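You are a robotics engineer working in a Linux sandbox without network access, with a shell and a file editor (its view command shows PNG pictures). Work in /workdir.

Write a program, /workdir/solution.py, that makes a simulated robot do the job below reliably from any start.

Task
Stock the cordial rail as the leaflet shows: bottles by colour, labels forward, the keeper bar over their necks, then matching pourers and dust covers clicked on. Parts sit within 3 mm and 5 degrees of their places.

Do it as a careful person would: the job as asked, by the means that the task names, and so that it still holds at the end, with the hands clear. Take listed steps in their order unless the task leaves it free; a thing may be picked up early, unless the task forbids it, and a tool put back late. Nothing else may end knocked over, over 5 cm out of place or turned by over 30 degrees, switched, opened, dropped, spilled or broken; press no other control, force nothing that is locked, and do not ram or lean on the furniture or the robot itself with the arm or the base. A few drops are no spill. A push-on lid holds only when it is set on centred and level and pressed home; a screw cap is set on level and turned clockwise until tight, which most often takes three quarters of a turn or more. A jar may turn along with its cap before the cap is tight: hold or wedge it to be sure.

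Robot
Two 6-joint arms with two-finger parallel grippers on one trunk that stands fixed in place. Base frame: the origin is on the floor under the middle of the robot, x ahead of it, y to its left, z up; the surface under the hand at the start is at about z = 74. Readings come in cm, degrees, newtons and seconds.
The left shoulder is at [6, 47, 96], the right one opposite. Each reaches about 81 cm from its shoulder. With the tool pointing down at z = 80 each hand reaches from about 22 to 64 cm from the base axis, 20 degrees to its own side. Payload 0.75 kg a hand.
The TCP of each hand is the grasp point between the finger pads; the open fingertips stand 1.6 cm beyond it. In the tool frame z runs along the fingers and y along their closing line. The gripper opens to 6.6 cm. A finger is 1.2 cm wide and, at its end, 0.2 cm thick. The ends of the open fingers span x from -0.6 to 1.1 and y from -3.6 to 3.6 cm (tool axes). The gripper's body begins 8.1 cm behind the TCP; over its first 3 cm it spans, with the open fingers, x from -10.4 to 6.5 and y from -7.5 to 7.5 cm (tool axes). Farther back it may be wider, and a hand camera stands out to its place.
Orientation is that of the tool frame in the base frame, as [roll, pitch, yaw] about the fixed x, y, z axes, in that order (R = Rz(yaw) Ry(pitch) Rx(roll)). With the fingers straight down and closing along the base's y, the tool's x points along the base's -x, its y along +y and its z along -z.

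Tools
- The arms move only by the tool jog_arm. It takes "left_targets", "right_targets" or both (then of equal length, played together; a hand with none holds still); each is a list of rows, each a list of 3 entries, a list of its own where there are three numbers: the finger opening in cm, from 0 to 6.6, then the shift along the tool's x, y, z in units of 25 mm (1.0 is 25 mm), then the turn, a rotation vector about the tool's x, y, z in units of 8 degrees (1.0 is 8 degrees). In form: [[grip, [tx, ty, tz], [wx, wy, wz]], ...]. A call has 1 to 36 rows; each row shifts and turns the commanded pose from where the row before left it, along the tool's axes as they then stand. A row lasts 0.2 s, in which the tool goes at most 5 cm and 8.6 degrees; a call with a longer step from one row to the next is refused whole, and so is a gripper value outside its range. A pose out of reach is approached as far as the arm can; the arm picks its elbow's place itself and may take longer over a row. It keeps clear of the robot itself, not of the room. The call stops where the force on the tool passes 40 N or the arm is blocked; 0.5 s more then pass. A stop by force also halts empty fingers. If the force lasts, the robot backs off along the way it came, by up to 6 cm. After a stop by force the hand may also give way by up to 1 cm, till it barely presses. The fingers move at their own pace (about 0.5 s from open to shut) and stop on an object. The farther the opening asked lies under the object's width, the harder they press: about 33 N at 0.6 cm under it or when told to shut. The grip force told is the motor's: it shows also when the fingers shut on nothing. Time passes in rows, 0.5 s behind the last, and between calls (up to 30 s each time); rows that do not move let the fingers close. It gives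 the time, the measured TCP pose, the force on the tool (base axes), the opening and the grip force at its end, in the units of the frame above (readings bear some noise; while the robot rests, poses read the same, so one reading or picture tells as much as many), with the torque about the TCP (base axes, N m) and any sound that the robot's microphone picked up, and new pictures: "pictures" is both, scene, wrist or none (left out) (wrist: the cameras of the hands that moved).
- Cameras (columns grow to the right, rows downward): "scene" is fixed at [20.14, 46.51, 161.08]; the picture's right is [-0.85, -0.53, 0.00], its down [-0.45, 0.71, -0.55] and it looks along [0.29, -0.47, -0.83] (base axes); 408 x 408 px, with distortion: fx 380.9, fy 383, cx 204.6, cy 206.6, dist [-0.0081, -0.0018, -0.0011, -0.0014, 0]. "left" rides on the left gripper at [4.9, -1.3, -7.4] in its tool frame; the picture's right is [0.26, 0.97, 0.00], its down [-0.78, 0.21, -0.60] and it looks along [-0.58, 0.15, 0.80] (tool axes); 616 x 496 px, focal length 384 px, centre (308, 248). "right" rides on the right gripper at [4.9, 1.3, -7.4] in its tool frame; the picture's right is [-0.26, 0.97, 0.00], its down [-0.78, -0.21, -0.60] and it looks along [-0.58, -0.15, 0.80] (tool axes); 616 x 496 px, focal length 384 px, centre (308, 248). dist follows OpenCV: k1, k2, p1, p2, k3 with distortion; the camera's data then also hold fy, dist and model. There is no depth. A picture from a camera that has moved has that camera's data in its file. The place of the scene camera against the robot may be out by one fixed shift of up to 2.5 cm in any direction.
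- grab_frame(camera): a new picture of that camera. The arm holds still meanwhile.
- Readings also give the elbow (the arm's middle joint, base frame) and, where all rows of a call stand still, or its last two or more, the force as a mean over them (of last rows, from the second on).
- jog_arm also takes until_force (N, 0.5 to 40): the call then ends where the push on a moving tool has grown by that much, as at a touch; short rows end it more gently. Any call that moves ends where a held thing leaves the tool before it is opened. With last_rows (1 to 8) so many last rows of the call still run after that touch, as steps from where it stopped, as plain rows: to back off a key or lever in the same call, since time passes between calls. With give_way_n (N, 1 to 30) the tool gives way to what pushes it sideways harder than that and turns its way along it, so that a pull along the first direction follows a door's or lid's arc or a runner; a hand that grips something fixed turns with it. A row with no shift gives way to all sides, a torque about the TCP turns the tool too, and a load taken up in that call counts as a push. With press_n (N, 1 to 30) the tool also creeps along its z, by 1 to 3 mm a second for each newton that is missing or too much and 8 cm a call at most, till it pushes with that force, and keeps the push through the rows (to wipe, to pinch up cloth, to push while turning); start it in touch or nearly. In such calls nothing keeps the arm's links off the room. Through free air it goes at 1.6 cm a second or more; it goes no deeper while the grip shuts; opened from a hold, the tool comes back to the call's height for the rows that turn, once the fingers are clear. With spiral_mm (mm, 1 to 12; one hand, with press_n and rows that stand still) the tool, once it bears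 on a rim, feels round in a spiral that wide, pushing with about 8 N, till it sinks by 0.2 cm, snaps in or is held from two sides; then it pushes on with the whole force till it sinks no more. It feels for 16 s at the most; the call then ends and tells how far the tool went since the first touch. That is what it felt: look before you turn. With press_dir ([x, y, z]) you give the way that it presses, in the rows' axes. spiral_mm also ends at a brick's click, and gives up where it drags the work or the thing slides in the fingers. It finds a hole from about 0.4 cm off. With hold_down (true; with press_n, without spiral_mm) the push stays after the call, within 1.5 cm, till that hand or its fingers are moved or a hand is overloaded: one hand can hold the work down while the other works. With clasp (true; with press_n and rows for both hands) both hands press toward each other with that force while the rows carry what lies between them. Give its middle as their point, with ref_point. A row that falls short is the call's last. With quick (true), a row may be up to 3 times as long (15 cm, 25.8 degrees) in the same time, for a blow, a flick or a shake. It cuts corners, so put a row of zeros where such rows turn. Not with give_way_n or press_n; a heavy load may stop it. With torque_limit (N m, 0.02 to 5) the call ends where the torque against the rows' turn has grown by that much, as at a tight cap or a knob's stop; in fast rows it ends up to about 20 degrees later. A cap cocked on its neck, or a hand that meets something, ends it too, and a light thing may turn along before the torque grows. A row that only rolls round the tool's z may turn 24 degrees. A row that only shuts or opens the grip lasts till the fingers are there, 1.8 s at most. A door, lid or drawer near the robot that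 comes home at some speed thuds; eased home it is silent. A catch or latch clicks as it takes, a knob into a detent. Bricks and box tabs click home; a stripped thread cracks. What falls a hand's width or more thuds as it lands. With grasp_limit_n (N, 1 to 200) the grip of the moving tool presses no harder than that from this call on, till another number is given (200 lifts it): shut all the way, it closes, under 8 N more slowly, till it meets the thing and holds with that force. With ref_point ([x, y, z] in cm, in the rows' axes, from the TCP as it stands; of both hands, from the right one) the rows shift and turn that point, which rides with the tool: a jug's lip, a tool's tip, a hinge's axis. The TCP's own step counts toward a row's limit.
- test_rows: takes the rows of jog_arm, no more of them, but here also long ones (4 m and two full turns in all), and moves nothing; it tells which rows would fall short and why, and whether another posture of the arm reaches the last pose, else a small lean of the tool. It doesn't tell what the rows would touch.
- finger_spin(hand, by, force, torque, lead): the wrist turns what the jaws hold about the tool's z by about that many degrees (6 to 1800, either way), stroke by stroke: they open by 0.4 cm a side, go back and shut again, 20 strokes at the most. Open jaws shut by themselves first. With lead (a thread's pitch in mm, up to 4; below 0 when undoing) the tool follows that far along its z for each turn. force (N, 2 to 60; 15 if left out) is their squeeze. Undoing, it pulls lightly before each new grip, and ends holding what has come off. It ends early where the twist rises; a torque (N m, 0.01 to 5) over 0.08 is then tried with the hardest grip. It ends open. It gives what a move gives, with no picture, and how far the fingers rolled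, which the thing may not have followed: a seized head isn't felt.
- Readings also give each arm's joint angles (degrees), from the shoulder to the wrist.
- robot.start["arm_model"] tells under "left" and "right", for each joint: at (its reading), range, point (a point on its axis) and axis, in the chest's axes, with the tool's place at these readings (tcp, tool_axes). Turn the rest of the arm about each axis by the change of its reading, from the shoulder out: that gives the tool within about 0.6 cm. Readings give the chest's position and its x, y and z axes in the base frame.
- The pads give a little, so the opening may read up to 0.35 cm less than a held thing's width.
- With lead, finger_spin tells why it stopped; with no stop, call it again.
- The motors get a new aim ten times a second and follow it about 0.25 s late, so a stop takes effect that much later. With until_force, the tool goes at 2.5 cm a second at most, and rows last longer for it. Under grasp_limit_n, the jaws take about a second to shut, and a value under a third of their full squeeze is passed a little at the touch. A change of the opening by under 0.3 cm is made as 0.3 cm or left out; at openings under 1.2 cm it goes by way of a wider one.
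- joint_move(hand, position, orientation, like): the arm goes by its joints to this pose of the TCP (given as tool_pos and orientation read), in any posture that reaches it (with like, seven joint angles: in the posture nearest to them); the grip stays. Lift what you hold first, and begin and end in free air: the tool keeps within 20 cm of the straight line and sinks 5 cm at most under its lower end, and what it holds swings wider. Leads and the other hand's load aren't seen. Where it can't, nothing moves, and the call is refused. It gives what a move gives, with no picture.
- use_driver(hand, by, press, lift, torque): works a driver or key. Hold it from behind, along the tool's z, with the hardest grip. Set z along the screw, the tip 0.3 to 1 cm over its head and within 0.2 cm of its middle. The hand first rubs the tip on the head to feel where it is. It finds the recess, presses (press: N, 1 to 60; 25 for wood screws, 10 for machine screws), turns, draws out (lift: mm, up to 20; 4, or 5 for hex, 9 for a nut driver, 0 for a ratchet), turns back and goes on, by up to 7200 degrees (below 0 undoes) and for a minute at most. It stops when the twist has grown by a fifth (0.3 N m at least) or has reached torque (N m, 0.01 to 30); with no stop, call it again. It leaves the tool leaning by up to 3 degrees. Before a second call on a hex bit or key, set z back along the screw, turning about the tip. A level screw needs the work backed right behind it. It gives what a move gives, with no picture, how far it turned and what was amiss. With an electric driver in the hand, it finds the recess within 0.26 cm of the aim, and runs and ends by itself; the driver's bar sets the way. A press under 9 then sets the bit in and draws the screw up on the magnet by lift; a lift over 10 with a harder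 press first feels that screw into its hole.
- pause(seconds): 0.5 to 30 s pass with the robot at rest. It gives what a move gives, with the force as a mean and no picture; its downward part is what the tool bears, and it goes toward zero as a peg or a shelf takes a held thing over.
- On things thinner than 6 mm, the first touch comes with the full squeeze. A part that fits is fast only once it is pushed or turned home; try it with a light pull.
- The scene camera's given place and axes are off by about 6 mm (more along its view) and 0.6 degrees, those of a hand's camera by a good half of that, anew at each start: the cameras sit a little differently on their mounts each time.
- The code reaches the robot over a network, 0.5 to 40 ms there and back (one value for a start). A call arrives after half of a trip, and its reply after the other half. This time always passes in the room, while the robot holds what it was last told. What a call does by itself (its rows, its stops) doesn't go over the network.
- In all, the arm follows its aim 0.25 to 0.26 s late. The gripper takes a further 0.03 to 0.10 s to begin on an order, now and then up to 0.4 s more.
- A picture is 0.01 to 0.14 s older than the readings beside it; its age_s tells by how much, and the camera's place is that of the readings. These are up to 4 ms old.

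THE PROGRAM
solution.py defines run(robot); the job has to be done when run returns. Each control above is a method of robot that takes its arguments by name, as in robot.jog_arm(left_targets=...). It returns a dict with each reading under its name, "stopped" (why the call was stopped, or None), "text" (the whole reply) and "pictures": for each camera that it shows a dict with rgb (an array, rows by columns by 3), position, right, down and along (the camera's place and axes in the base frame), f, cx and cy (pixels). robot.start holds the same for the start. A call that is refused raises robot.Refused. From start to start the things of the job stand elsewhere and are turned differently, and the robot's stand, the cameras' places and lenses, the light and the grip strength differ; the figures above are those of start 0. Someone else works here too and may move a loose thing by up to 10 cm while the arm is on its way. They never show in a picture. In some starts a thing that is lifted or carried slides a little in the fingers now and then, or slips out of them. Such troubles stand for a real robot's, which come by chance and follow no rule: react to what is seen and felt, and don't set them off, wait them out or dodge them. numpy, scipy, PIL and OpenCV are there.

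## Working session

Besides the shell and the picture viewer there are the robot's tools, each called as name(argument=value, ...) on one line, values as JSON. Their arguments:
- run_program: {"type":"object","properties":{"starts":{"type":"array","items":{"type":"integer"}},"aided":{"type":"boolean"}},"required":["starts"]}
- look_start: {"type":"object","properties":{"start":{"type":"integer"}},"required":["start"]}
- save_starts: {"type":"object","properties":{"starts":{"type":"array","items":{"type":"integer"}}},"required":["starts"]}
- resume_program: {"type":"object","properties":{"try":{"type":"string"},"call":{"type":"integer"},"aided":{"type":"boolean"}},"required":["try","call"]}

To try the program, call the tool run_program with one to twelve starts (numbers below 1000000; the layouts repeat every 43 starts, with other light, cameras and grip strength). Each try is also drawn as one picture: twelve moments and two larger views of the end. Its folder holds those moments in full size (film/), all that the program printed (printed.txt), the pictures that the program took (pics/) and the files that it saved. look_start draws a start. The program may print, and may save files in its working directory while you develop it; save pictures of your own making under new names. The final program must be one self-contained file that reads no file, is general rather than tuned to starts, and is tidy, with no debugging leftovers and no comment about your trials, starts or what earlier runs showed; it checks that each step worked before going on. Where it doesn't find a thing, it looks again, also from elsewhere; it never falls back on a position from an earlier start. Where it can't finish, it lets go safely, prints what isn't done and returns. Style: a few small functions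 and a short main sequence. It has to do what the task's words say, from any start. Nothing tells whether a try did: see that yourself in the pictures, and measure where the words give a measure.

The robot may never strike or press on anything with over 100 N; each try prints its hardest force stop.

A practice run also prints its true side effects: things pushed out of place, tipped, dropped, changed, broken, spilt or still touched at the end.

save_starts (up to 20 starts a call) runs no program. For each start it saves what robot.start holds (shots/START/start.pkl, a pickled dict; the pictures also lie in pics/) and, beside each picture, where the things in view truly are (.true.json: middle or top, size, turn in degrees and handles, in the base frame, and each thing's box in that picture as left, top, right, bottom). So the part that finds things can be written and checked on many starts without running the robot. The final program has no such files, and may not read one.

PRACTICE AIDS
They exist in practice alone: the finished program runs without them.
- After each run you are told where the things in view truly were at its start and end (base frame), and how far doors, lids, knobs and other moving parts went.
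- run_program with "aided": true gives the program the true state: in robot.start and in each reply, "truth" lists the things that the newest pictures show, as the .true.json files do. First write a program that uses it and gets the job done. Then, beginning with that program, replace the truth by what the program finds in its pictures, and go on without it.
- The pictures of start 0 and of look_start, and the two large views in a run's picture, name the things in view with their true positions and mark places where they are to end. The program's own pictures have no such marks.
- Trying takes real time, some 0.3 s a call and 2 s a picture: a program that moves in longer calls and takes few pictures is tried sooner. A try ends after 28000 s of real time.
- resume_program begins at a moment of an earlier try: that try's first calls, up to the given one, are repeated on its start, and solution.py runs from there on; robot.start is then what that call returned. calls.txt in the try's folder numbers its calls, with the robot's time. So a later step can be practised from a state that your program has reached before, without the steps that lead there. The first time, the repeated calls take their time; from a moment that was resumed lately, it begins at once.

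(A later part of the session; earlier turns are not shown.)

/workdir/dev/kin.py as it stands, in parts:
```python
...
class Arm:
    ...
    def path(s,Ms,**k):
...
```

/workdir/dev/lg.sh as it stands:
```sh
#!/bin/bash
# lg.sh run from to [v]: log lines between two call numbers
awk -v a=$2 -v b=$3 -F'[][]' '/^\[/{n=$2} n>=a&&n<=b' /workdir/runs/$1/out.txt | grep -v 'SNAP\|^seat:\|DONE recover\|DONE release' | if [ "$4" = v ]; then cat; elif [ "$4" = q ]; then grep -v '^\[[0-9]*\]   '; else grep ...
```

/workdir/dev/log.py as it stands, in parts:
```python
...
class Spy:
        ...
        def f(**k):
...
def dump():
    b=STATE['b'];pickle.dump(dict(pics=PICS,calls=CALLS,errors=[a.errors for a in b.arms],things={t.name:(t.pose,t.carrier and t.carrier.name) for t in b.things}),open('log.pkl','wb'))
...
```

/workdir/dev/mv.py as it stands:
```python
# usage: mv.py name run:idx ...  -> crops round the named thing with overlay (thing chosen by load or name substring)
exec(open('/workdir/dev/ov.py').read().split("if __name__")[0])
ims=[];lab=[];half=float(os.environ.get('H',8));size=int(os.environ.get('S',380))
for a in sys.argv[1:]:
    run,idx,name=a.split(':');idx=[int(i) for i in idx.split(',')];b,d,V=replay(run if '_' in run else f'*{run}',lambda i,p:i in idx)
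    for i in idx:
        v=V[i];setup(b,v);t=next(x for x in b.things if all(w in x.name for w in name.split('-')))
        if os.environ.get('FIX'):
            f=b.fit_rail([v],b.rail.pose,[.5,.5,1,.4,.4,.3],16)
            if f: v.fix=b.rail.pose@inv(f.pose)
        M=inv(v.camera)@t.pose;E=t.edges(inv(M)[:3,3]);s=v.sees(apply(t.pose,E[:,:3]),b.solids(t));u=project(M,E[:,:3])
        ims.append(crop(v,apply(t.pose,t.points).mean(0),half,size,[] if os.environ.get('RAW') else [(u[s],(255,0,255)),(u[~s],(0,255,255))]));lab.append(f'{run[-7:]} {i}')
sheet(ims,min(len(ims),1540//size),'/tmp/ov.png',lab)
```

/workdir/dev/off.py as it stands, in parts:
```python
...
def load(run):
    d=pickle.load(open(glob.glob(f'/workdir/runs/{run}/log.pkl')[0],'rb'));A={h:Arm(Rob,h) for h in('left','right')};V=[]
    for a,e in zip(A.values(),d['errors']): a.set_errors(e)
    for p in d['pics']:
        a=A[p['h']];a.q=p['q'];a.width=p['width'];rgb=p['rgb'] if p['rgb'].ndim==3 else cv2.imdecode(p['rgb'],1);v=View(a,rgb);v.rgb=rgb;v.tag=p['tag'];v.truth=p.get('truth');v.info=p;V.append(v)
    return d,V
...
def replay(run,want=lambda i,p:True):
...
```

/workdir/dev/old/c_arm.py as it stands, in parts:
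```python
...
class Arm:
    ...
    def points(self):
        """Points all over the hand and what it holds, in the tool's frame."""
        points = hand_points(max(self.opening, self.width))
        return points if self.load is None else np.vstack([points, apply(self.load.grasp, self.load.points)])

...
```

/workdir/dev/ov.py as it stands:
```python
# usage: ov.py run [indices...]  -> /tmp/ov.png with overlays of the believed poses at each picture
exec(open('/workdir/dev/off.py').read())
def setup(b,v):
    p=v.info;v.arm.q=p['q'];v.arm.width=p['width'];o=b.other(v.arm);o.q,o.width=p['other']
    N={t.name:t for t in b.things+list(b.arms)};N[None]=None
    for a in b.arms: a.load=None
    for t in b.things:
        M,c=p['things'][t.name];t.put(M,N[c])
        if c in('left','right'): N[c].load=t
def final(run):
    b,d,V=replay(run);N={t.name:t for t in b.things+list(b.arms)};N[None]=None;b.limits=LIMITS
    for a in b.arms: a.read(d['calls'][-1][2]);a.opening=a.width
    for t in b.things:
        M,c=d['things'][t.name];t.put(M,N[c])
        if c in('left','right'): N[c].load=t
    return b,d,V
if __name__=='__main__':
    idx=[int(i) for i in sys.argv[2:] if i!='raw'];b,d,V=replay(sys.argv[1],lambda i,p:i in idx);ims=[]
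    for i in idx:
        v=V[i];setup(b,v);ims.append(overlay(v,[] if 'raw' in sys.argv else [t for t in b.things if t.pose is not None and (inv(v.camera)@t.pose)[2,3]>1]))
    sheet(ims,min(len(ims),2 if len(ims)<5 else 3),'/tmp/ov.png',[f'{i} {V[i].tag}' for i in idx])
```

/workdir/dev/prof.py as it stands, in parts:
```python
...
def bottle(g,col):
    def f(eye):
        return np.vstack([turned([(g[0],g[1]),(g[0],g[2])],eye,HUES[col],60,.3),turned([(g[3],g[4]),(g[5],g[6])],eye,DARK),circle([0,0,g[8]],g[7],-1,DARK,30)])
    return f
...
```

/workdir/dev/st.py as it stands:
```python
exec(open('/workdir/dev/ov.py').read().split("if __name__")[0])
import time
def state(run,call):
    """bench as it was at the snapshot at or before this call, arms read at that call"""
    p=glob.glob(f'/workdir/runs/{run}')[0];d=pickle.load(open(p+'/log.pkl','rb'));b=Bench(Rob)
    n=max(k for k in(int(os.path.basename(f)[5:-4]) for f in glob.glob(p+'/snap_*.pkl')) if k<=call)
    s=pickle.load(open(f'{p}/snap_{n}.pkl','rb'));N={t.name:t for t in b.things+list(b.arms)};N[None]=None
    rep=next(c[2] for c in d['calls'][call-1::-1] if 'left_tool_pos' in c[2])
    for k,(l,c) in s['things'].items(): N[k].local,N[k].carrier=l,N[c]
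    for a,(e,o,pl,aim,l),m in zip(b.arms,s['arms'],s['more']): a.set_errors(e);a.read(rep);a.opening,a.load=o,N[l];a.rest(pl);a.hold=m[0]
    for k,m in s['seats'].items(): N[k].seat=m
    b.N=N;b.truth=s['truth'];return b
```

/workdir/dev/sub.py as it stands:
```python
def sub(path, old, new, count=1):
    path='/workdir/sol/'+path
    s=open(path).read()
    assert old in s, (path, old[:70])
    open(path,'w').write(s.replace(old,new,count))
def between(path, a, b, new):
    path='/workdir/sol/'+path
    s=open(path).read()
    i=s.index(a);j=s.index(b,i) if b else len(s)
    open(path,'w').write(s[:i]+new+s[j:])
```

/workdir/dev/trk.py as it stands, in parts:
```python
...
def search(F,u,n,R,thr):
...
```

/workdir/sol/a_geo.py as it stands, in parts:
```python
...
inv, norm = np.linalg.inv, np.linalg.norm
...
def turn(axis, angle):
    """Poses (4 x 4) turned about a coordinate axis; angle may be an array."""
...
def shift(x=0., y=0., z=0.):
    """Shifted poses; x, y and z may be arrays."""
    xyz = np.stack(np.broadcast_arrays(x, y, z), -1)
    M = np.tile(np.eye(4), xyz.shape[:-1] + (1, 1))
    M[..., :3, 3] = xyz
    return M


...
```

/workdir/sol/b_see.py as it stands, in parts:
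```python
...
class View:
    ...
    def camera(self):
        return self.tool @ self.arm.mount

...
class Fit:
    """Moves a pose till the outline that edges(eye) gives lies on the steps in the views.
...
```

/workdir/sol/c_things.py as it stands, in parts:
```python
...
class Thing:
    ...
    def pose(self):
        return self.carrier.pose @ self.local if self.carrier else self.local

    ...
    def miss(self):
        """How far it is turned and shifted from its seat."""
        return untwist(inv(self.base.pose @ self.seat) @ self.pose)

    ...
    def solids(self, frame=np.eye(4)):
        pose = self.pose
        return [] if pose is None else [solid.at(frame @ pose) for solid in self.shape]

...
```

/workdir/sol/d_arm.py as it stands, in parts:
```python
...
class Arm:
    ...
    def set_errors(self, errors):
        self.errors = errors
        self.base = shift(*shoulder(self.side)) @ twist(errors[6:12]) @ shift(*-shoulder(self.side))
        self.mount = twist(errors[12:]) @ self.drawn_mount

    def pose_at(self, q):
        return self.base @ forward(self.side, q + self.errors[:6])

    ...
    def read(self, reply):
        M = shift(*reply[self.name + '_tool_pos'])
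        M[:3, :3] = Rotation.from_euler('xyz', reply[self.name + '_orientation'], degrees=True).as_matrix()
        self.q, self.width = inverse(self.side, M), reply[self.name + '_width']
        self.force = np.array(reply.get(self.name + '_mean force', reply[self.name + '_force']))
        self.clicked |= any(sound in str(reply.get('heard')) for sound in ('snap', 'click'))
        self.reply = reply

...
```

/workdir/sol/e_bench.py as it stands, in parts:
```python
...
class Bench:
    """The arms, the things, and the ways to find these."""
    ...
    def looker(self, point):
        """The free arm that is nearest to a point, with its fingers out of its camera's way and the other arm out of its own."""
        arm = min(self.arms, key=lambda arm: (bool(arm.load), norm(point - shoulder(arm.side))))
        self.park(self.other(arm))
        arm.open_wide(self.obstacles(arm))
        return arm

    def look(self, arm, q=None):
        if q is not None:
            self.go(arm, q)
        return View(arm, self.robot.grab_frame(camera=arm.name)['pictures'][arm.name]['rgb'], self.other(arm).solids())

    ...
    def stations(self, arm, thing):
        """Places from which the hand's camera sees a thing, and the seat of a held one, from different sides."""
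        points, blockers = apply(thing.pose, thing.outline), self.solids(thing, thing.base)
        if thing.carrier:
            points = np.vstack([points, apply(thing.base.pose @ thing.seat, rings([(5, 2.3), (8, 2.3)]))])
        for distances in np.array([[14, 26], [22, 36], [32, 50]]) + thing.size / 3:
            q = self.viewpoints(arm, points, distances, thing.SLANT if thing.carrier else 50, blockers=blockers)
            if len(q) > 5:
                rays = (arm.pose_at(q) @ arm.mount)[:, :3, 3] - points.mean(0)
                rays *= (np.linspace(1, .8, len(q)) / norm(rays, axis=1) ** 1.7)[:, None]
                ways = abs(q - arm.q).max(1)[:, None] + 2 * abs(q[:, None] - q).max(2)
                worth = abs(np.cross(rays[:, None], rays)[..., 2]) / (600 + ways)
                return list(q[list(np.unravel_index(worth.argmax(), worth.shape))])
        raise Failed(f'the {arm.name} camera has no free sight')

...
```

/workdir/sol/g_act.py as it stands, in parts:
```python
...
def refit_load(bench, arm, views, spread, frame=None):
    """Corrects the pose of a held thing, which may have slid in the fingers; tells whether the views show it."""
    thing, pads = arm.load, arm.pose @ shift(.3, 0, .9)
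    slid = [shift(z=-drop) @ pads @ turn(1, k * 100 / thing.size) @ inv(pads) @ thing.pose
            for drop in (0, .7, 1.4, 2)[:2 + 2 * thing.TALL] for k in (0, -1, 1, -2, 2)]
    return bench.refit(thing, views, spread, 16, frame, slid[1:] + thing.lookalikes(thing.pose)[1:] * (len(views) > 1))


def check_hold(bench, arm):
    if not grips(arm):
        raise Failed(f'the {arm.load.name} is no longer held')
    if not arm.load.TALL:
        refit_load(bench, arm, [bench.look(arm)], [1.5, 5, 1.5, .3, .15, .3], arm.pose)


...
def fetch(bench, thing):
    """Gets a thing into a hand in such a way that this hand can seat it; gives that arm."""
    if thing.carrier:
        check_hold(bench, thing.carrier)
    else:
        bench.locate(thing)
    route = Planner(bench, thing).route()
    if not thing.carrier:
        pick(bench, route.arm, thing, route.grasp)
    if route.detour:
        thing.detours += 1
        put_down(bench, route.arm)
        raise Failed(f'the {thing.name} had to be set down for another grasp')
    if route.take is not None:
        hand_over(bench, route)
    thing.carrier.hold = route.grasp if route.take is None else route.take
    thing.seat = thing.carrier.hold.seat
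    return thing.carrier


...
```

```bash
cd /workdir && cat > /tmp/own.py <<'E'
exec(open('/workdir/dev/st.py').read())
import re
rows=[]
for p in sorted(glob.glob('/workdir/runs/03[78]_*')):
    d=pickle.load(open(p+'/log.pkl','rb'));b=Bench(Rob)
    for a,e in zip(b.arms,d['errors']): a.set_errors(e)
    L=open(p+'/out.txt').read()
    P=d['pics']
    def local(i,name):
        M,c=P[i]['things'][name]
        if c not in('left','right'): return None,None
        a=getattr(b,c);q=P[i]['q'] if P[i]['h']==c else P[i]['other'][0]
        return inv(a.pose_at(q))@M,c
    for m in re.finditer(r'fit (\w+ (?:pourer|dust cover)|keeper bar) (\d+) ([\d.]+) turn .*pic (\d+)',L):
        name,n,s,i=m.group(1),int(m.group(2)),float(m.group(3)),int(m.group(4))
        l0,c=local(i,name)
        if c!=P[i]['h'] or i+1>=len(P): continue
        l1,c1=local(i+1,name)
        if c1!=c: continue
        # reference: after the next aim's first refit, or the taker's fits
        j=i+1
        while j<len(P) and local(j,name)[1]==c and not (P[j]['h']!=c and P[j]['tag'] in('aim','hand_over')): j+=1
        if j+2>=len(P) or local(j,name)[1]!=c: continue
        if P[j]['tag']=='aim':
            call=P[j+1]['call']
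            k=min((int(os.path.basename(f)[5:-4]) for f in glob.glob(p+'/snap_*.pkl') if int(os.path.basename(f)[5:-4])>=call),default=None)
            if k is None: continue
            l2,c2=pickle.load(open(f'{p}/snap_{k}.pkl','rb'))['things'][name]
        else: continue
        if c2!=c: continue
        t=next(t for t in b.things if t.name==name);mid=np.r_[(t.points.min(0)+t.points.max(0))/2,1]
        def err(l): return np.degrees(np.arccos(np.clip(l[:3,2]@l2[:3,2],-1,1))),norm(((l-l2)@mid))
        rows.append((name.split()[-1],n,s,*err(l0),*err(l1),os.path.basename(p),i,np.degrees(np.arccos(-l2[2,2]))))
pickle.dump(rows,open('/tmp/own.pkl','wb'))
for k in('pourer','cover','bar'):
    R=[r for r in rows if r[0]==k];A=np.array([r[3:7] for r in R]);print(k,len(R),'median',np.median(A,0),'p90',np.percentile(A,90,0))
    for r in sorted(R,key=lambda r:r[1]):
        if max(r[3],r[5])>7 or max(r[4],r[6])>.5: print('   n %d share %.2f before %.1f %.2f after %.1f %.2f %s pic %d lean %.0f'%r[1:])
E
python3 /tmp/own.py
```

```text
pourer 92 median [1.49 0.26 1.34 0.27] p90 [2.8  0.45 2.78 0.44]
   n 54 share 0.65 before 1.4 0.41 after 0.4 0.53 037_start5 pic 98 lean 79
   n 54 share 0.76 before 1.7 0.77 after 1.9 0.71 038_start12 pic 116 lean 66
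   n 56 share 0.79 before 0.9 0.48 after 0.7 0.54 037_start13 pic 146 lean 75
   n 57 share 0.70 before 2.5 0.57 after 2.8 0.63 037_start9 pic 129 lean 80
   n 59 share 0.87 before 1.4 0.45 after 0.5 0.51 037_start4 pic 120 lean 56
   n 61 share 0.76 before 2.5 0.47 after 1.7 0.50 038_start19 pic 132 lean 77
   n 63 share 0.68 before 3.2 0.64 after 2.1 0.33 037_start3 pic 118 lean 54
   n 67 share 0.83 before 1.2 0.58 after 0.9 0.60 038_start20 pic 141 lean 19
   n 74 share 0.93 before 10.1 0.27 after 7.3 0.27 037_start7 pic 115 lean 27
   n 78 share 0.74 before 2.8 0.62 after 0.0 0.00 037_start3 pic 115 lean 57
cover 80 median [2.52 0.29 2.21 0.31] p90 [5.48 0.5  6.74 0.5 ]
   n 25 share 0.60 before 1.1 0.56 after 1.7 0.70 037_start5 pic 150 lean 61
   n 26 share 0.84 before 5.2 0.52 after 6.6 0.37 037_start4 pic 189 lean 82
   n 27 share 0.82 before 2.1 0.51 after 3.6 0.66 038_start23 pic 151 lean 53
   n 28 share 0.82 before 2.0 0.52 after 2.8 0.39 038_start15 pic 188 lean 15
   n 31 share 0.84 before 2.2 0.34 after 1.4 0.52 038_start12 pic 164 lean 87
   n 32 share 0.73 before 4.0 0.43 after 17.8 0.33 038_start21 pic 169 lean 17
   n 32 share 0.73 before 3.2 0.42 after 17.8 0.33 038_start22 pic 159 lean 89
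   n 34 share 0.71 before 17.0 0.31 after 1.1 0.32 038_start21 pic 172 lean 2
   n 38 share 0.86 before 9.0 0.14 after 6.2 0.07 037_start13 pic 201 lean 83
   n 39 share 0.80 before 1.1 0.54 after 1.2 0.60 038_start11 pic 151 lean 28
   n 41 share 0.93 before 1.9 0.30 after 11.6 0.43 038_start21 pic 149 lean 24
   n 42 share 0.93 before 3.1 0.35 after 18.8 0.55 038_start22 pic 162 lean 86
   n 43 share 0.91 before 0.5 0.75 after 1.0 0.85 037_start2 pic 162 lean 27
   n 45 share 0.88 before 8.7 0.70 after 9.8 0.74 037_start5 pic 164 lean 35
   n 51 share 0.84 before 19.9 0.77 after 15.0 0.70 038_start11 pic 187 lean 48
   n 53 share 0.80 before 5.1 0.14 after 21.7 0.50 038_start11 pic 148 lean 29
bar 24 median [1.73 0.24 1.48 0.17] p90 [4.81 0.46 4.92 0.5 ]
   n 120 share 0.82 before 1.1 0.47 after 0.7 0.52 037_start2 pic 104 lean 35
   n 121 share 0.82 before 1.0 0.51 after 0.7 0.55 037_start24 pic 89 lean 29
   n 131 share 0.94 before 6.9 0.44 after 7.3 0.48 037_start4 pic 85 lean 45
   n 159 share 0.93 before 4.3 0.80 after 3.7 0.64 038_start21 pic 81 lean 36
```

```bash
cd /workdir && cat > /tmp/own2.py <<'E'
exec(open('/workdir/dev/st.py').read())
rows=pickle.load(open('/tmp/own.pkl','rb'))
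R=[r for r in rows if r[0]=='cover' and (max(r[3],r[5])>7)]+[('cover',0,0,0,0,0,0,'038_start12',i,0) for i in map(int,sys.argv[1:])]
for r in R:
    b,d,V=replay(r[7],lambda i,p:i==r[8]);v=V[r[8]];setup(b,v);arm=v.arm;thing=arm.load
    if thing is None: continue
    pads=arm.pose @ shift(.3, 0, .9)
    slid = [shift(z=-drop) @ pads @ turn(1, k * 100 / thing.size) @ inv(pads) @ thing.pose for drop in (0, .7) for k in (0, -1, 1, -2, 2)]
    fits=[Fit([v],thing.edges,M,[1.5, 5, 1.5, .3, .15, .3],16,b.solids(thing),arm.pose) for M in slid]
    print(r[7],r[8],'before %.1f after %.1f'%(r[3],r[5]),' '.join(f'{f.count}/{f.share:.2f}@{np.degrees(np.arccos(min(1,f.pose[:3,2]@thing.pose[:3,2]))):.0f}' for f in fits))
E
W=200 bash dev/lg.sh 038_start12 805 870 | grep -v "^\[[0-9]*\] \(left\|right\)" | head -40
```

```text
[805] DONE locate green dust cover [38.69 -27.97 76.81] yaw -54.8 tilt 1.1 truth ([39.0, -27.5, 76.9], -89.0, 0) t 1635
[805] ROUTE green dust cover 13.6 right w 1.36 2.96 2.56 tilt 32 cam over at [0.21 0.75 4.05] -> tilt 68 cam over at [-0.26 -1.1 1.62] PASSED cpu 1.1
[827] fit green dust cover 15 1.0 turn [-0.68 1.33 0.09] move [-0.18 -0.19 -0.49] pic 130
[827] DONE pick green dust cover [38.71 -28.13 80.03] yaw -54.3 tilt 2.0 truth ([39.1, -27.5, 80.5], -89.0, 0) t 1663
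[829] fit green dust cover 17 0.81 turn [0.33 2.51 3.22] move [-0. -0.03 -0.65] pic 131
[832] fit green dust cover NONE 0 0.0 pic 132
[832] FAIL hand_over the green dust cover is not where it was
[833] fit green dust cover NONE 15 0.75 pic 133
[833] ROUTE green dust cover 6.1 right w 1.36 0.0 2.56 tilt 51 cam under at [-0.44 0.7 4.74] -> tilt 87 cam over at [0.52 0.02 1.51] PASSED cpu 0.7
[839] fit green dust cover NONE 14 0.23 pic 135
[839] FAIL hand_over the green dust cover is not where it was
[840] ROUTE green dust cover 6.2 right w 1.36 0.0 2.56 tilt 65 cam over at [-0.48 0.6 4.72] -> tilt 82 cam over at [-0.29 -0.91 1.29] PASSED cpu 0.8
[843] fit green dust cover NONE 12 0.92 pic 137
[846] fit green dust cover NONE 3 0.04 pic 138
[846] FAIL hand_over the green dust cover is not where it was
[863] DONE put_down green dust cover [38.23 4.49 75.43] yaw -38.3 tilt 56.5 truth ([36.7, 5.2, 74.7], -54.0, 93) t 1765
[869] DONE locate red dust cover [56.47 -27.92 76.82] yaw 44.1 tilt 0.6 truth ([56.8, -27.2, 76.9], -88.0, 0) t 1775
[869] ROUTE red dust cover 7.8 right w 1.35 2.95 2.95 tilt 56 cam under at [-0.75 0.09 4.17] -> tilt 55 cam under at [-0.75 0.09 4.17] cpu 1.3
```

```bash
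cd /workdir && python3 /tmp/own2.py 130 131; python3 dev/mv.py 038_start12:130,131,132:green-cover 038_start21:169,149:yellow-cover 038_start22:162:green-cover
```

```text
037_start13 201 before 9.0 after 6.2 38/0.86@3 25/0.56@25 16/0.33@23 12/0.29@46 2/0.05@48 1/0.02@0 5/0.12@21 1/0.02@24 1/0.02@47 0/0.00@48
037_start5 164 before 8.7 after 9.8 45/0.88@1 18/0.35@21 21/0.45@20 0/0.00@48 10/0.22@46 28/0.50@1 21/0.36@22 14/0.25@25 4/0.06@51 14/0.27@48
038_start11 148 before 5.1 after 21.7 42/0.76@2 19/0.40@18 21/0.36@23 0/0.00@48 15/0.26@47 33/0.51@1 53/0.80@17 17/0.26@22 2/0.05@47 14/0.24@47
038_start11 187 before 19.9 after 15.0 51/0.84@5 22/0.45@19 40/0.75@21 8/0.20@47 21/0.40@46 47/0.77@2 28/0.40@19 30/0.47@23 2/0.04@48 22/0.36@46
038_start21 149 before 1.9 after 11.6 32/0.94@3 41/0.93@14 14/0.31@23 2/0.06@48 16/0.32@46 30/0.94@1 1/0.07@24 19/0.66@22 0/0.00@48 10/0.33@47
038_start21 169 before 4.0 after 17.8 23/0.61@6 30/0.73@18 9/0.18@23 0/0.00@48 11/0.20@47 1/0.02@1 32/0.73@21 5/0.09@25 1/0.02@47 5/0.09@48
038_start21 172 before 17.0 after 1.1 25/0.76@2 18/0.60@17 14/0.33@22 0/0.00@48 15/0.28@49 21/0.58@2 34/0.71@18 12/0.23@25 0/0.00@48 12/0.23@48
038_start22 159 before 3.2 after 17.8 29/0.71@3 13/0.34@23 32/0.73@21 10/0.29@47 12/0.22@44 1/0.02@1 7/0.16@25 0/0.00@24 4/0.10@48 0/0.00@48
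038_start22 162 before 3.1 after 18.8 38/0.93@2 20/0.48@25 42/0.93@21 16/0.36@45 1/0.02@48 33/0.79@5 19/0.46@23 21/0.51@25 10/0.29@46 8/0.17@48
038_start12 130 before 0.0 after 0.0 9/1.00@0 10/0.67@25 9/0.21@23 11/1.00@49 0/0.00@48 15/1.00@1 8/0.73@24 5/0.16@24 8/1.00@49 3/0.08@48
038_start12 131 before 0.0 after 0.0 13/0.87@0 8/0.73@24 1/0.03@24 8/0.80@49 0/0.00@48 17/0.81@4 1/0.07@23 3/0.05@24 0/0.00@48 1/0.02@48
```

View /tmp/ov.png

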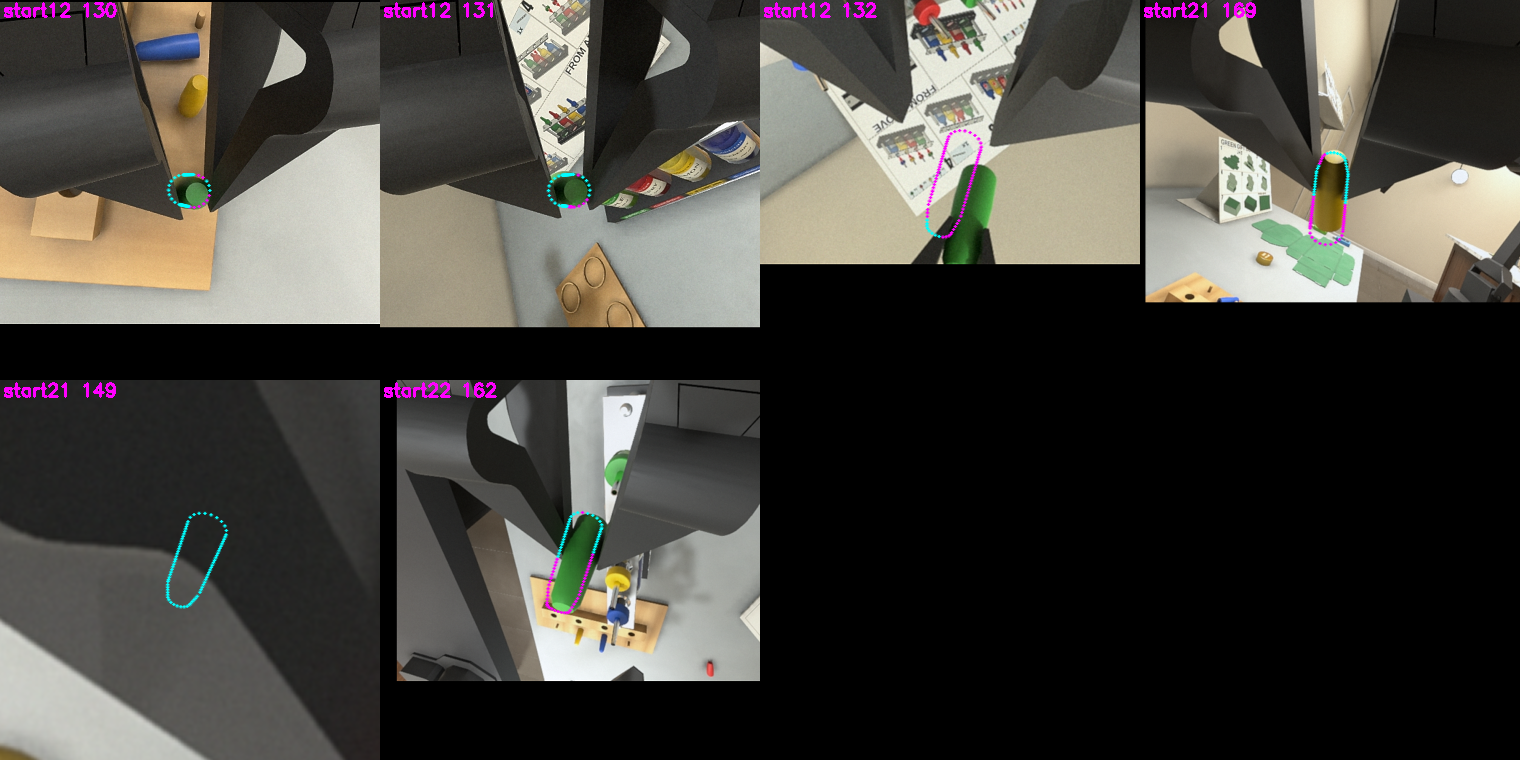

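```bash
cd /workdir && cat > /tmp/e3.py <<'E'
exec(open('/workdir/dev/sub.py').read())
sub('g_act.py','''    if not arm.load.TALL:
        refit_load(bench, arm, [bench.look(arm)], [1.5, 5, 1.5, .3, .15, .3], arm.pose)
''','''    if arm.load is bench.bar:
        refit_load(bench, arm, [bench.look(arm)], [1.5, 5, 1.5, .3, .15, .3], arm.pose)


def examine(bench, arm):
    """Finds anew how a small thing lies in the fingers, under the other hand's camera."""
    with suppress(Failed):
        watcher = bench.looker(arm.pose[:3, 3])
        refit_load(bench, arm, [bench.look(watcher, q) for q in bench.stations(watcher, arm.load)], [5, 5, 1, .4, .4, .4])
''')
sub('g_act.py','''        check_hold(bench, thing.carrier)
    else:''','''        check_hold(bench, thing.carrier)
        if thing.CLICKS:
            examine(bench, thing.carrier)
    else:''')
sub('e_bench.py','''"""Places from which the hand's camera sees a thing, and the seat of a held one, from different sides."""''','''"""Places from which the hand's camera sees a thing from different sides, and its seat if it has been brought there."""''')
sub('e_bench.py','''        if thing.carrier:
            points = np.vstack''','''        if thing.carrier and norm(thing.miss[3:]) < 8:
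            points = np.vstack''')
E
python3 /tmp/e3.py; grep -H "FAIL" runs/038*/out.txt | grep -v "locate\|slid\|hand_over" | sed 's/runs.038_//; s/.out.txt//' | cut -c1-110;  W=200 bash dev/lg.sh 038_start19 616 660 | head -30
```

```text
start11:[218] FAIL check_seat the yellow bottle does not sit right
start11:[1076] FAIL fasten the blue dust cover did not click
start11:[1120] FAIL fasten the blue dust cover did not click
start11:[1169] FAIL fasten the blue dust cover did not click
start12:[139] FAIL check_seat the blue bottle does not sit right
start12:[183] FAIL aim the blue bottle is not seen in the hand
start14:[109] FAIL aim the blue bottle is not seen in the hand
start14:[445] FAIL insert the keeper bar did not go in
start14:[588] FAIL pick the right arm stopped: right hand out of reach, approached as far as the arm can
start15:[89] FAIL pick the fingers missed the blue bottle
start15:[178] FAIL check_seat the blue bottle does not sit right
start15:[364] FAIL pick the left arm stopped: stopped in row 2 (left hand): the held thing left the tool; the 
start15:[449] FAIL check_seat the red bottle does not sit right
start15:[534] FAIL check_seat the red bottle does not sit right
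start16:[367] FAIL check_seat the blue bottle does not sit right
start16:[517] FAIL insert the keeper bar did not go in
start16:[1021] FAIL pick the fingers missed the blue dust cover
start17:[143] FAIL check_seat the green bottle does not sit right
start17:[304] FAIL check_seat the red bottle does not sit right
start19:[640] FAIL pick the fingers missed the yellow pourer
start19:[648] FAIL pick the yellow pourer is not where it was
start19:[661] FAIL pick the yellow pourer is not where it was
start20:[106] FAIL carry something is in the way of the blue bottle
start20:[186] FAIL check_seat the blue bottle does not sit right
start20:[275] FAIL check_seat the blue bottle does not sit right
start20:[510] FAIL check_seat the green bottle does not sit right
start20:[615] FAIL pick the blue bottle is not where it was
start21:[351] FAIL check_seat the blue bottle does not sit right
start21:[1043] FAIL put_down the right arm stopped: right hand out of reach, approached as far as the arm can
start21:[1046] FAIL recover the right arm stopped: right hand out of reach, approached as far as the arm can
start21:[1049] FAIL recover the right arm stopped: right hand out of reach, approached as far as the arm can
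start22:[196] FAIL insert the yellow bottle did not go in
start22:[397] FAIL check_seat the green bottle does not sit right
start22:[485] FAIL check_seat the green bottle does not sit right
start22:[558] FAIL check_seat the green bottle does not sit right
start22:[1125] FAIL pick the fingers missed the red dust cover
start23:[785] FAIL insert the blue pourer did not go in
start23:[904] FAIL pick the fingers missed the red dust cover
[616] DONE locate yellow pourer [60.82 -24.85 76.12] yaw 172.2 tilt 93.5 truth ([60.9, -24.6, 76.1], 62.0, 93) t 1298
[616] ROUTE yellow pourer 10.5 right w 0.51 1.51 1.71 tilt 28 cam under at [-0.85 0.22 5.42] -> tilt 68 cam over at [0.96 -0.31 2.42] PASSED cpu 1.1
[619] fit yellow pourer 54 0.9 turn [-0.11 -0.59 -0.72] move [-0.13 0.08 0.05] pic 108
[640] FAIL pick the fingers missed the yellow pourer
[645] DONE locate yellow pourer [60.81 -24.85 76.13] yaw 172.2 tilt 92.5 truth ([60.9, -24.6, 76.1], 62.0, 93) t 1333
[645] ROUTE yellow pourer 8.4 right w 0.51 1.51 1.71 tilt 19 cam over at [-0.75 -0.21 5.08] -> tilt 77 cam over at [0.61 0.23 2.07] PASSED cpu 1.3
[648] fit yellow pourer NONE 32 0.52 pic 112
[648] FAIL pick the yellow pourer is not where it was
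[653] fit yellow pourer NONE 117 0.54 pic 114
[653] DONE locate yellow pourer [60.71 -24.89 76.18] yaw 171.9 tilt 93.3 truth ([60.9, -24.6, 76.1], 62.0, 93) t 1352
[653] ROUTE yellow pourer 10.4 right w 0.52 2.12 1.72 tilt 21 cam over at [-0.86 0.08 4.63] -> tilt 64 cam over at [1.02 -0.03 2.41] PASSED cpu 1.4
[656] fit yellow pourer 64 0.63 turn [0.16 1.66 -2.36] move [0.02 0.18 -0.19] pic 115
```

```bash
cd /workdir && python3 dev/mv.py 038_start19:108,109,112,113,114,115,116:yellow-pourer; W=200 bash dev/lg.sh 038_start19 616 642 v | head -30
```

```text
[616] fit yellow pourer 168 0.75 turn [-0.03 -0.2 0.03] move [0. -0. 0.] pic 107
[616] fit yellow pourer 166 0.74 turn [0. 0.01 0.] move [-0. -0. 0.] pic 107
[616] fit red dust cover 142 0.98 turn [-0.06 0.01 -0.02] move [0. 0. -0.] pic 107
[616] fit blue dust cover 143 0.92 turn [-0.02 -0.11 0.] move [0.01 0. -0.01] pic 107
[616] DONE locate yellow pourer [60.82 -24.85 76.12] yaw 172.2 tilt 93.5 truth ([60.9, -24.6, 76.1], 62.0, 93) t 1298
[616] ROUTE yellow pourer 10.5 right w 0.51 1.51 1.71 tilt 28 cam under at [-0.85 0.22 5.42] -> tilt 68 cam over at [0.96 -0.31 2.42] PASSED cpu 1.1
[617] right grip 1 moved [-0.03 0.11 -0.] F [7. 1. -3.] w 1.54 miss [0.02 0.23 -0.6] [-0.03 0.11 -0.] 
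[619] fit yellow pourer 54 0.9 turn [-0.11 -0.59 -0.72] move [-0.13 0.08 0.05] pic 108
[623] right line_up 4 moved [0.77 -0.63 -1.77] F [-6. -3. 2.] w 1.54 miss [0.39 0.04 0.09] [0.09 0.09 0.09] 
[624] fit yellow pourer 54 0.87 turn [-0.03 -0.21 0.17] move [0. 0.07 0.05] pic 109
[634] right line_up 10 moved [0.12 -0.2 -0.54] F [-9. -6. 2.] w 1.54 miss [-0.22 0.06 -0.01] [-0.02 -0.03 0.] 
[635] right slide 1 moved [1.14 -0.46 -1.52] F [-12. -6. 8.] w 1.47 miss [-0.03 -0.37 0.07] [0.18 0.2 0.58] 
[637] right grip 1 moved [0. 0. 0.] F [5. 2. -1.] w 1.5 miss [-0. -0.2 -0.01] [0.09 -0.02 -0.] 
[638] right slide 1 moved [-0.43 0.13 0.49] F [12. 7. -4.] w 1.54 miss [-0.18 0.32 -0.27] [-0.05 -0.09 -0.12] 
[639] right slide 1 moved [-0.57 0.66 1.54] F [11. 6. -4.] w 1.54 miss [0.25 -0.27 0.04] [-0.03 0.15 0.11] 
[640] right slide 1 moved [-1.02 0.56 2.28] F [10. 7. -3.] w 1.54 miss [-0.19 -0.12 0.08] [0.08 -0.09 -0.04] 
[640] FAIL pick the fingers missed the yellow pourer
[641] right grip 1 moved [-0.04 0.06 0.1] F [10. 6. -3.] w 6.56 miss [-0.01 -0.12 -0.03] [0.04 -0.03 0.06] 
```

View /tmp/ov.png

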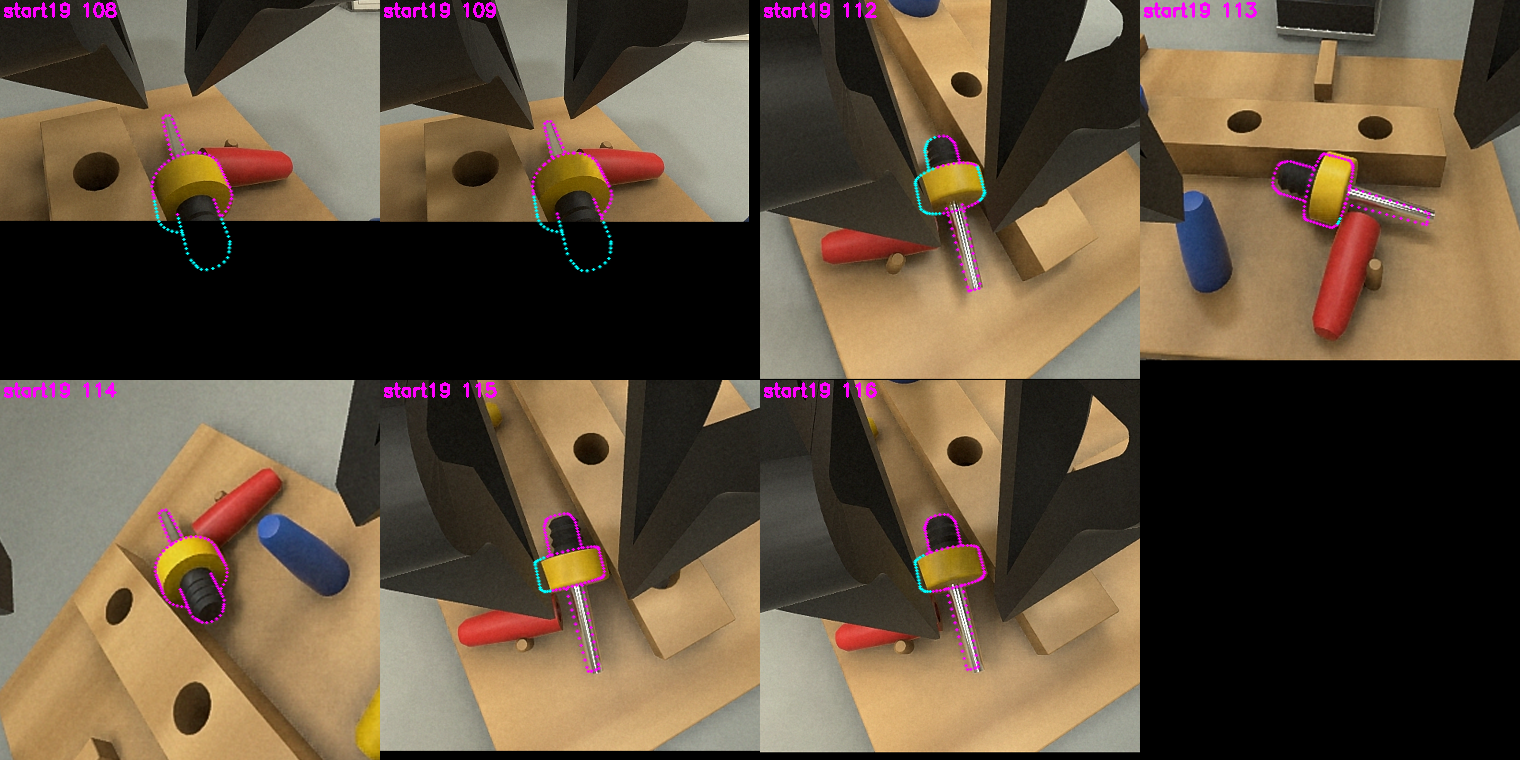

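```bash
cd /workdir && python3 - <<'E'
import glob,re
for f in sorted(glob.glob('runs/038_*/out.txt')):
    L=open(f).read().splitlines();out=[]
    rail=[l for l in L if 'END rail' in l]
    for i,l in enumerate(L):
        m=re.search(r'(DONE (pick|aim|release|check_seat)|FAIL (check_seat|aim|insert|carry)) (the )?(\w+) bottle(.*)',l)
        if m:
            t=re.search(r'yaw ([-\d.]+) tilt ([\d.]+) truth \(\[.*?\], ([-\d.]+), (\d+)',l)
            if m.group(2)=='pick': out.append(f'\n   {l.split("]")[0][1:]} {m.group(5)} pick %.0f'%((float(t.group(1))-float(t.group(3))+180)%360-180))
            elif t: out.append(f'{m.group(2)} %.0f/{t.group(4)}'%((float(t.group(1))-float(t.group(3))+180)%360-180))
            else: out.append('FAIL '+m.group(3))
        m=re.search(r'LABEL \w+ bottle extra (\d) err (\S+)',l)
        if m: out.append(f'L{m.group(2)}')
    if any('FAIL' in o for o in out): print(f[5:-8],' '.join(out))
E
```

```text
038_start11 L2.0 
   89 blue pick 2 aim 1/0 release 2/0 L-0.6 check_seat 2/0 L-0.4 
   167 yellow pick -1 aim 5/0 release 5/0 L-0.2 FAIL check_seat L-0.1 
   245 yellow pick -1 aim -1/0 release -2/0 L-0.3 check_seat -2/0 L0.7 
   325 red pick 0 aim 1/0 release 2/0 L0.5 check_seat 2/0 L-0.3 
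   402 green pick -0 aim -1/0 release -1/0 L-0.4 check_seat -1/0
038_start12 L4.3 
   86 blue pick 4 aim 6/1 release 8/0 L1.5 FAIL check_seat L0.4 
   163 blue pick 0 FAIL aim aim 1/1 release 1/0 L-0.1 check_seat 0/0 L-0.1 
   268 yellow pick -1 aim -1/1 release -1/0 L1.5 check_seat -1/0 L0.9 
   344 red pick 0 aim 0/0 release 0/0 L0.6 check_seat 0/0 L1.2 
   418 green pick 1 aim 0/1 release 1/0 L0.7 check_seat 1/0
038_start14 L-1.8 
   89 blue pick -1 FAIL aim aim -1/1 release -1/0 L0.0 check_seat -1/0 L-1.0 
   187 yellow pick -1 aim -1/1 release 0/0 L0.8 check_seat 0/0 L-0.9 
   272 red pick -0 aim 0/0 release -1/0 L-2.4 check_seat -1/0 L0.3 
   349 green pick -0 aim 0/1 release 0/0 L-1.2 check_seat 0/0
038_start15 L1.3 L-0.5 
   112 blue pick 0 aim 1/0 release 2/0 L-0.1 FAIL check_seat L-0.3 
   214 blue pick -1 aim -1/1 release -0/0 L0.6 check_seat -0/0 L-0.6 
   290 yellow pick -1 aim -1/0 release -1/0 L0.9 check_seat -1/0 L-1.2 L-0.1 
   404 red pick 4 aim 7/0 release 8/0 L1.1 FAIL check_seat L-0.3 
   479 red pick -1 aim -2/1 release -3/0 L0.3 FAIL check_seat L1.3 
   559 green pick 1 aim 1/1 release 0/0 L0.2 check_seat 1/0 L-1.2 
   643 red pick -1 aim -0/1 release -1/0 L-1.5 check_seat -1/0
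038_start16 L0.6 
   94 green pick 1 aim 1/0 release 2/0 L-0.3 check_seat 2/0 L0.4 
   166 red pick 2 aim 1/0 release 2/0 L0.9 check_seat 2/0 L0.8 
   241 yellow pick 2 aim 1/0 release 2/0 L0.9 check_seat 2/0 L1.0 
   318 blue pick 3 aim 3/1 release 4/0 L1.1 FAIL check_seat L2.0 
   391 blue pick 3 aim 2/1 release 3/0 L0.4 check_seat 3/0
038_start17 L0.1 
   89 green pick -1 aim -5/1 release -4/0 L-0.9 FAIL check_seat L-1.3 
   175 green pick -1 aim -1/1 release 0/0 L-0.9 check_seat 0/0 L-0.1 
   253 red pick -0 aim -5/0 release -6/0 L-0.2 FAIL check_seat L-0.1 
   334 red pick -0 aim -0/0 release -2/0 L-0.4 check_seat -2/0 L-0.7 
   403 yellow pick 0 aim 0/1 release -1/0 L-0.3 check_seat -1/0 L1.7 
   475 blue pick 2 aim 2/1 release 1/0 L-0.0 check_seat 1/0
038_start20 L-1.4 
   92 blue pick -4 aim -4/0 release -5/0 L0.8 FAIL check_seat L-0.8 
   210 blue pick 2 aim 2/1 release 5/0 L0.1 FAIL check_seat L-1.8 
   298 yellow pick 0 aim 1/0 release 2/0 L0.8 check_seat 2/0 L-1.4 
   375 red pick -0 aim 1/1 release 1/0 L0.1 check_seat 1/0 L0.0 
   459 green pick 2 aim 2/1 release 3/0 L-1.0 FAIL check_seat L-1.3 
   538 green pick 1 aim 1/1 release 2/0 L-1.1 check_seat 2/0 L0.7 L-2.0 
   651 blue pick -2 aim -1/1 release -0/0 L-1.0 check_seat -0/0
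038_start21 L-1.4 
   87 green pick -1 aim -1/0 release 0/0 L-1.1 check_seat 0/0 L-0.8 
   159 red pick -1 aim -2/0 release -2/0 L-0.8 check_seat -2/0 L-0.3 
   231 yellow pick 1 aim 2/1 release 1/0 L0.3 check_seat 1/0 L-2.3 
   303 blue pick -2 aim -3/1 release -3/0 FAIL check_seat L2.9 
   375 blue pick 4 aim -1/1 release -2/0 L-1.3 check_seat -2/0
038_start22 L0.9 
   89 blue pick 2 aim 1/1 release 1/0 L-0.9 check_seat 2/0 L0.2 
   163 yellow pick 1 aim 1/0 FAIL insert aim -0/1 release -1/0 L-0.4 check_seat -0/0 L-0.6 
   276 red pick 0 aim 0/1 release -0/0 L-0.1 check_seat -0/0 L-0.8 
   347 green pick 1 aim 2/1 release 3/0 L-2.3 FAIL check_seat L-0.1 
   430 green pick 6 aim 6/0 release 6/0 L-1.2 FAIL check_seat L-1.1 
   511 green pick 1 aim 2/0 release 2/0 L-1.9 FAIL check_seat L-0.6 
   591 green pick -0 aim -0/1 release -0/0 L-1.6 check_seat -0/0
```

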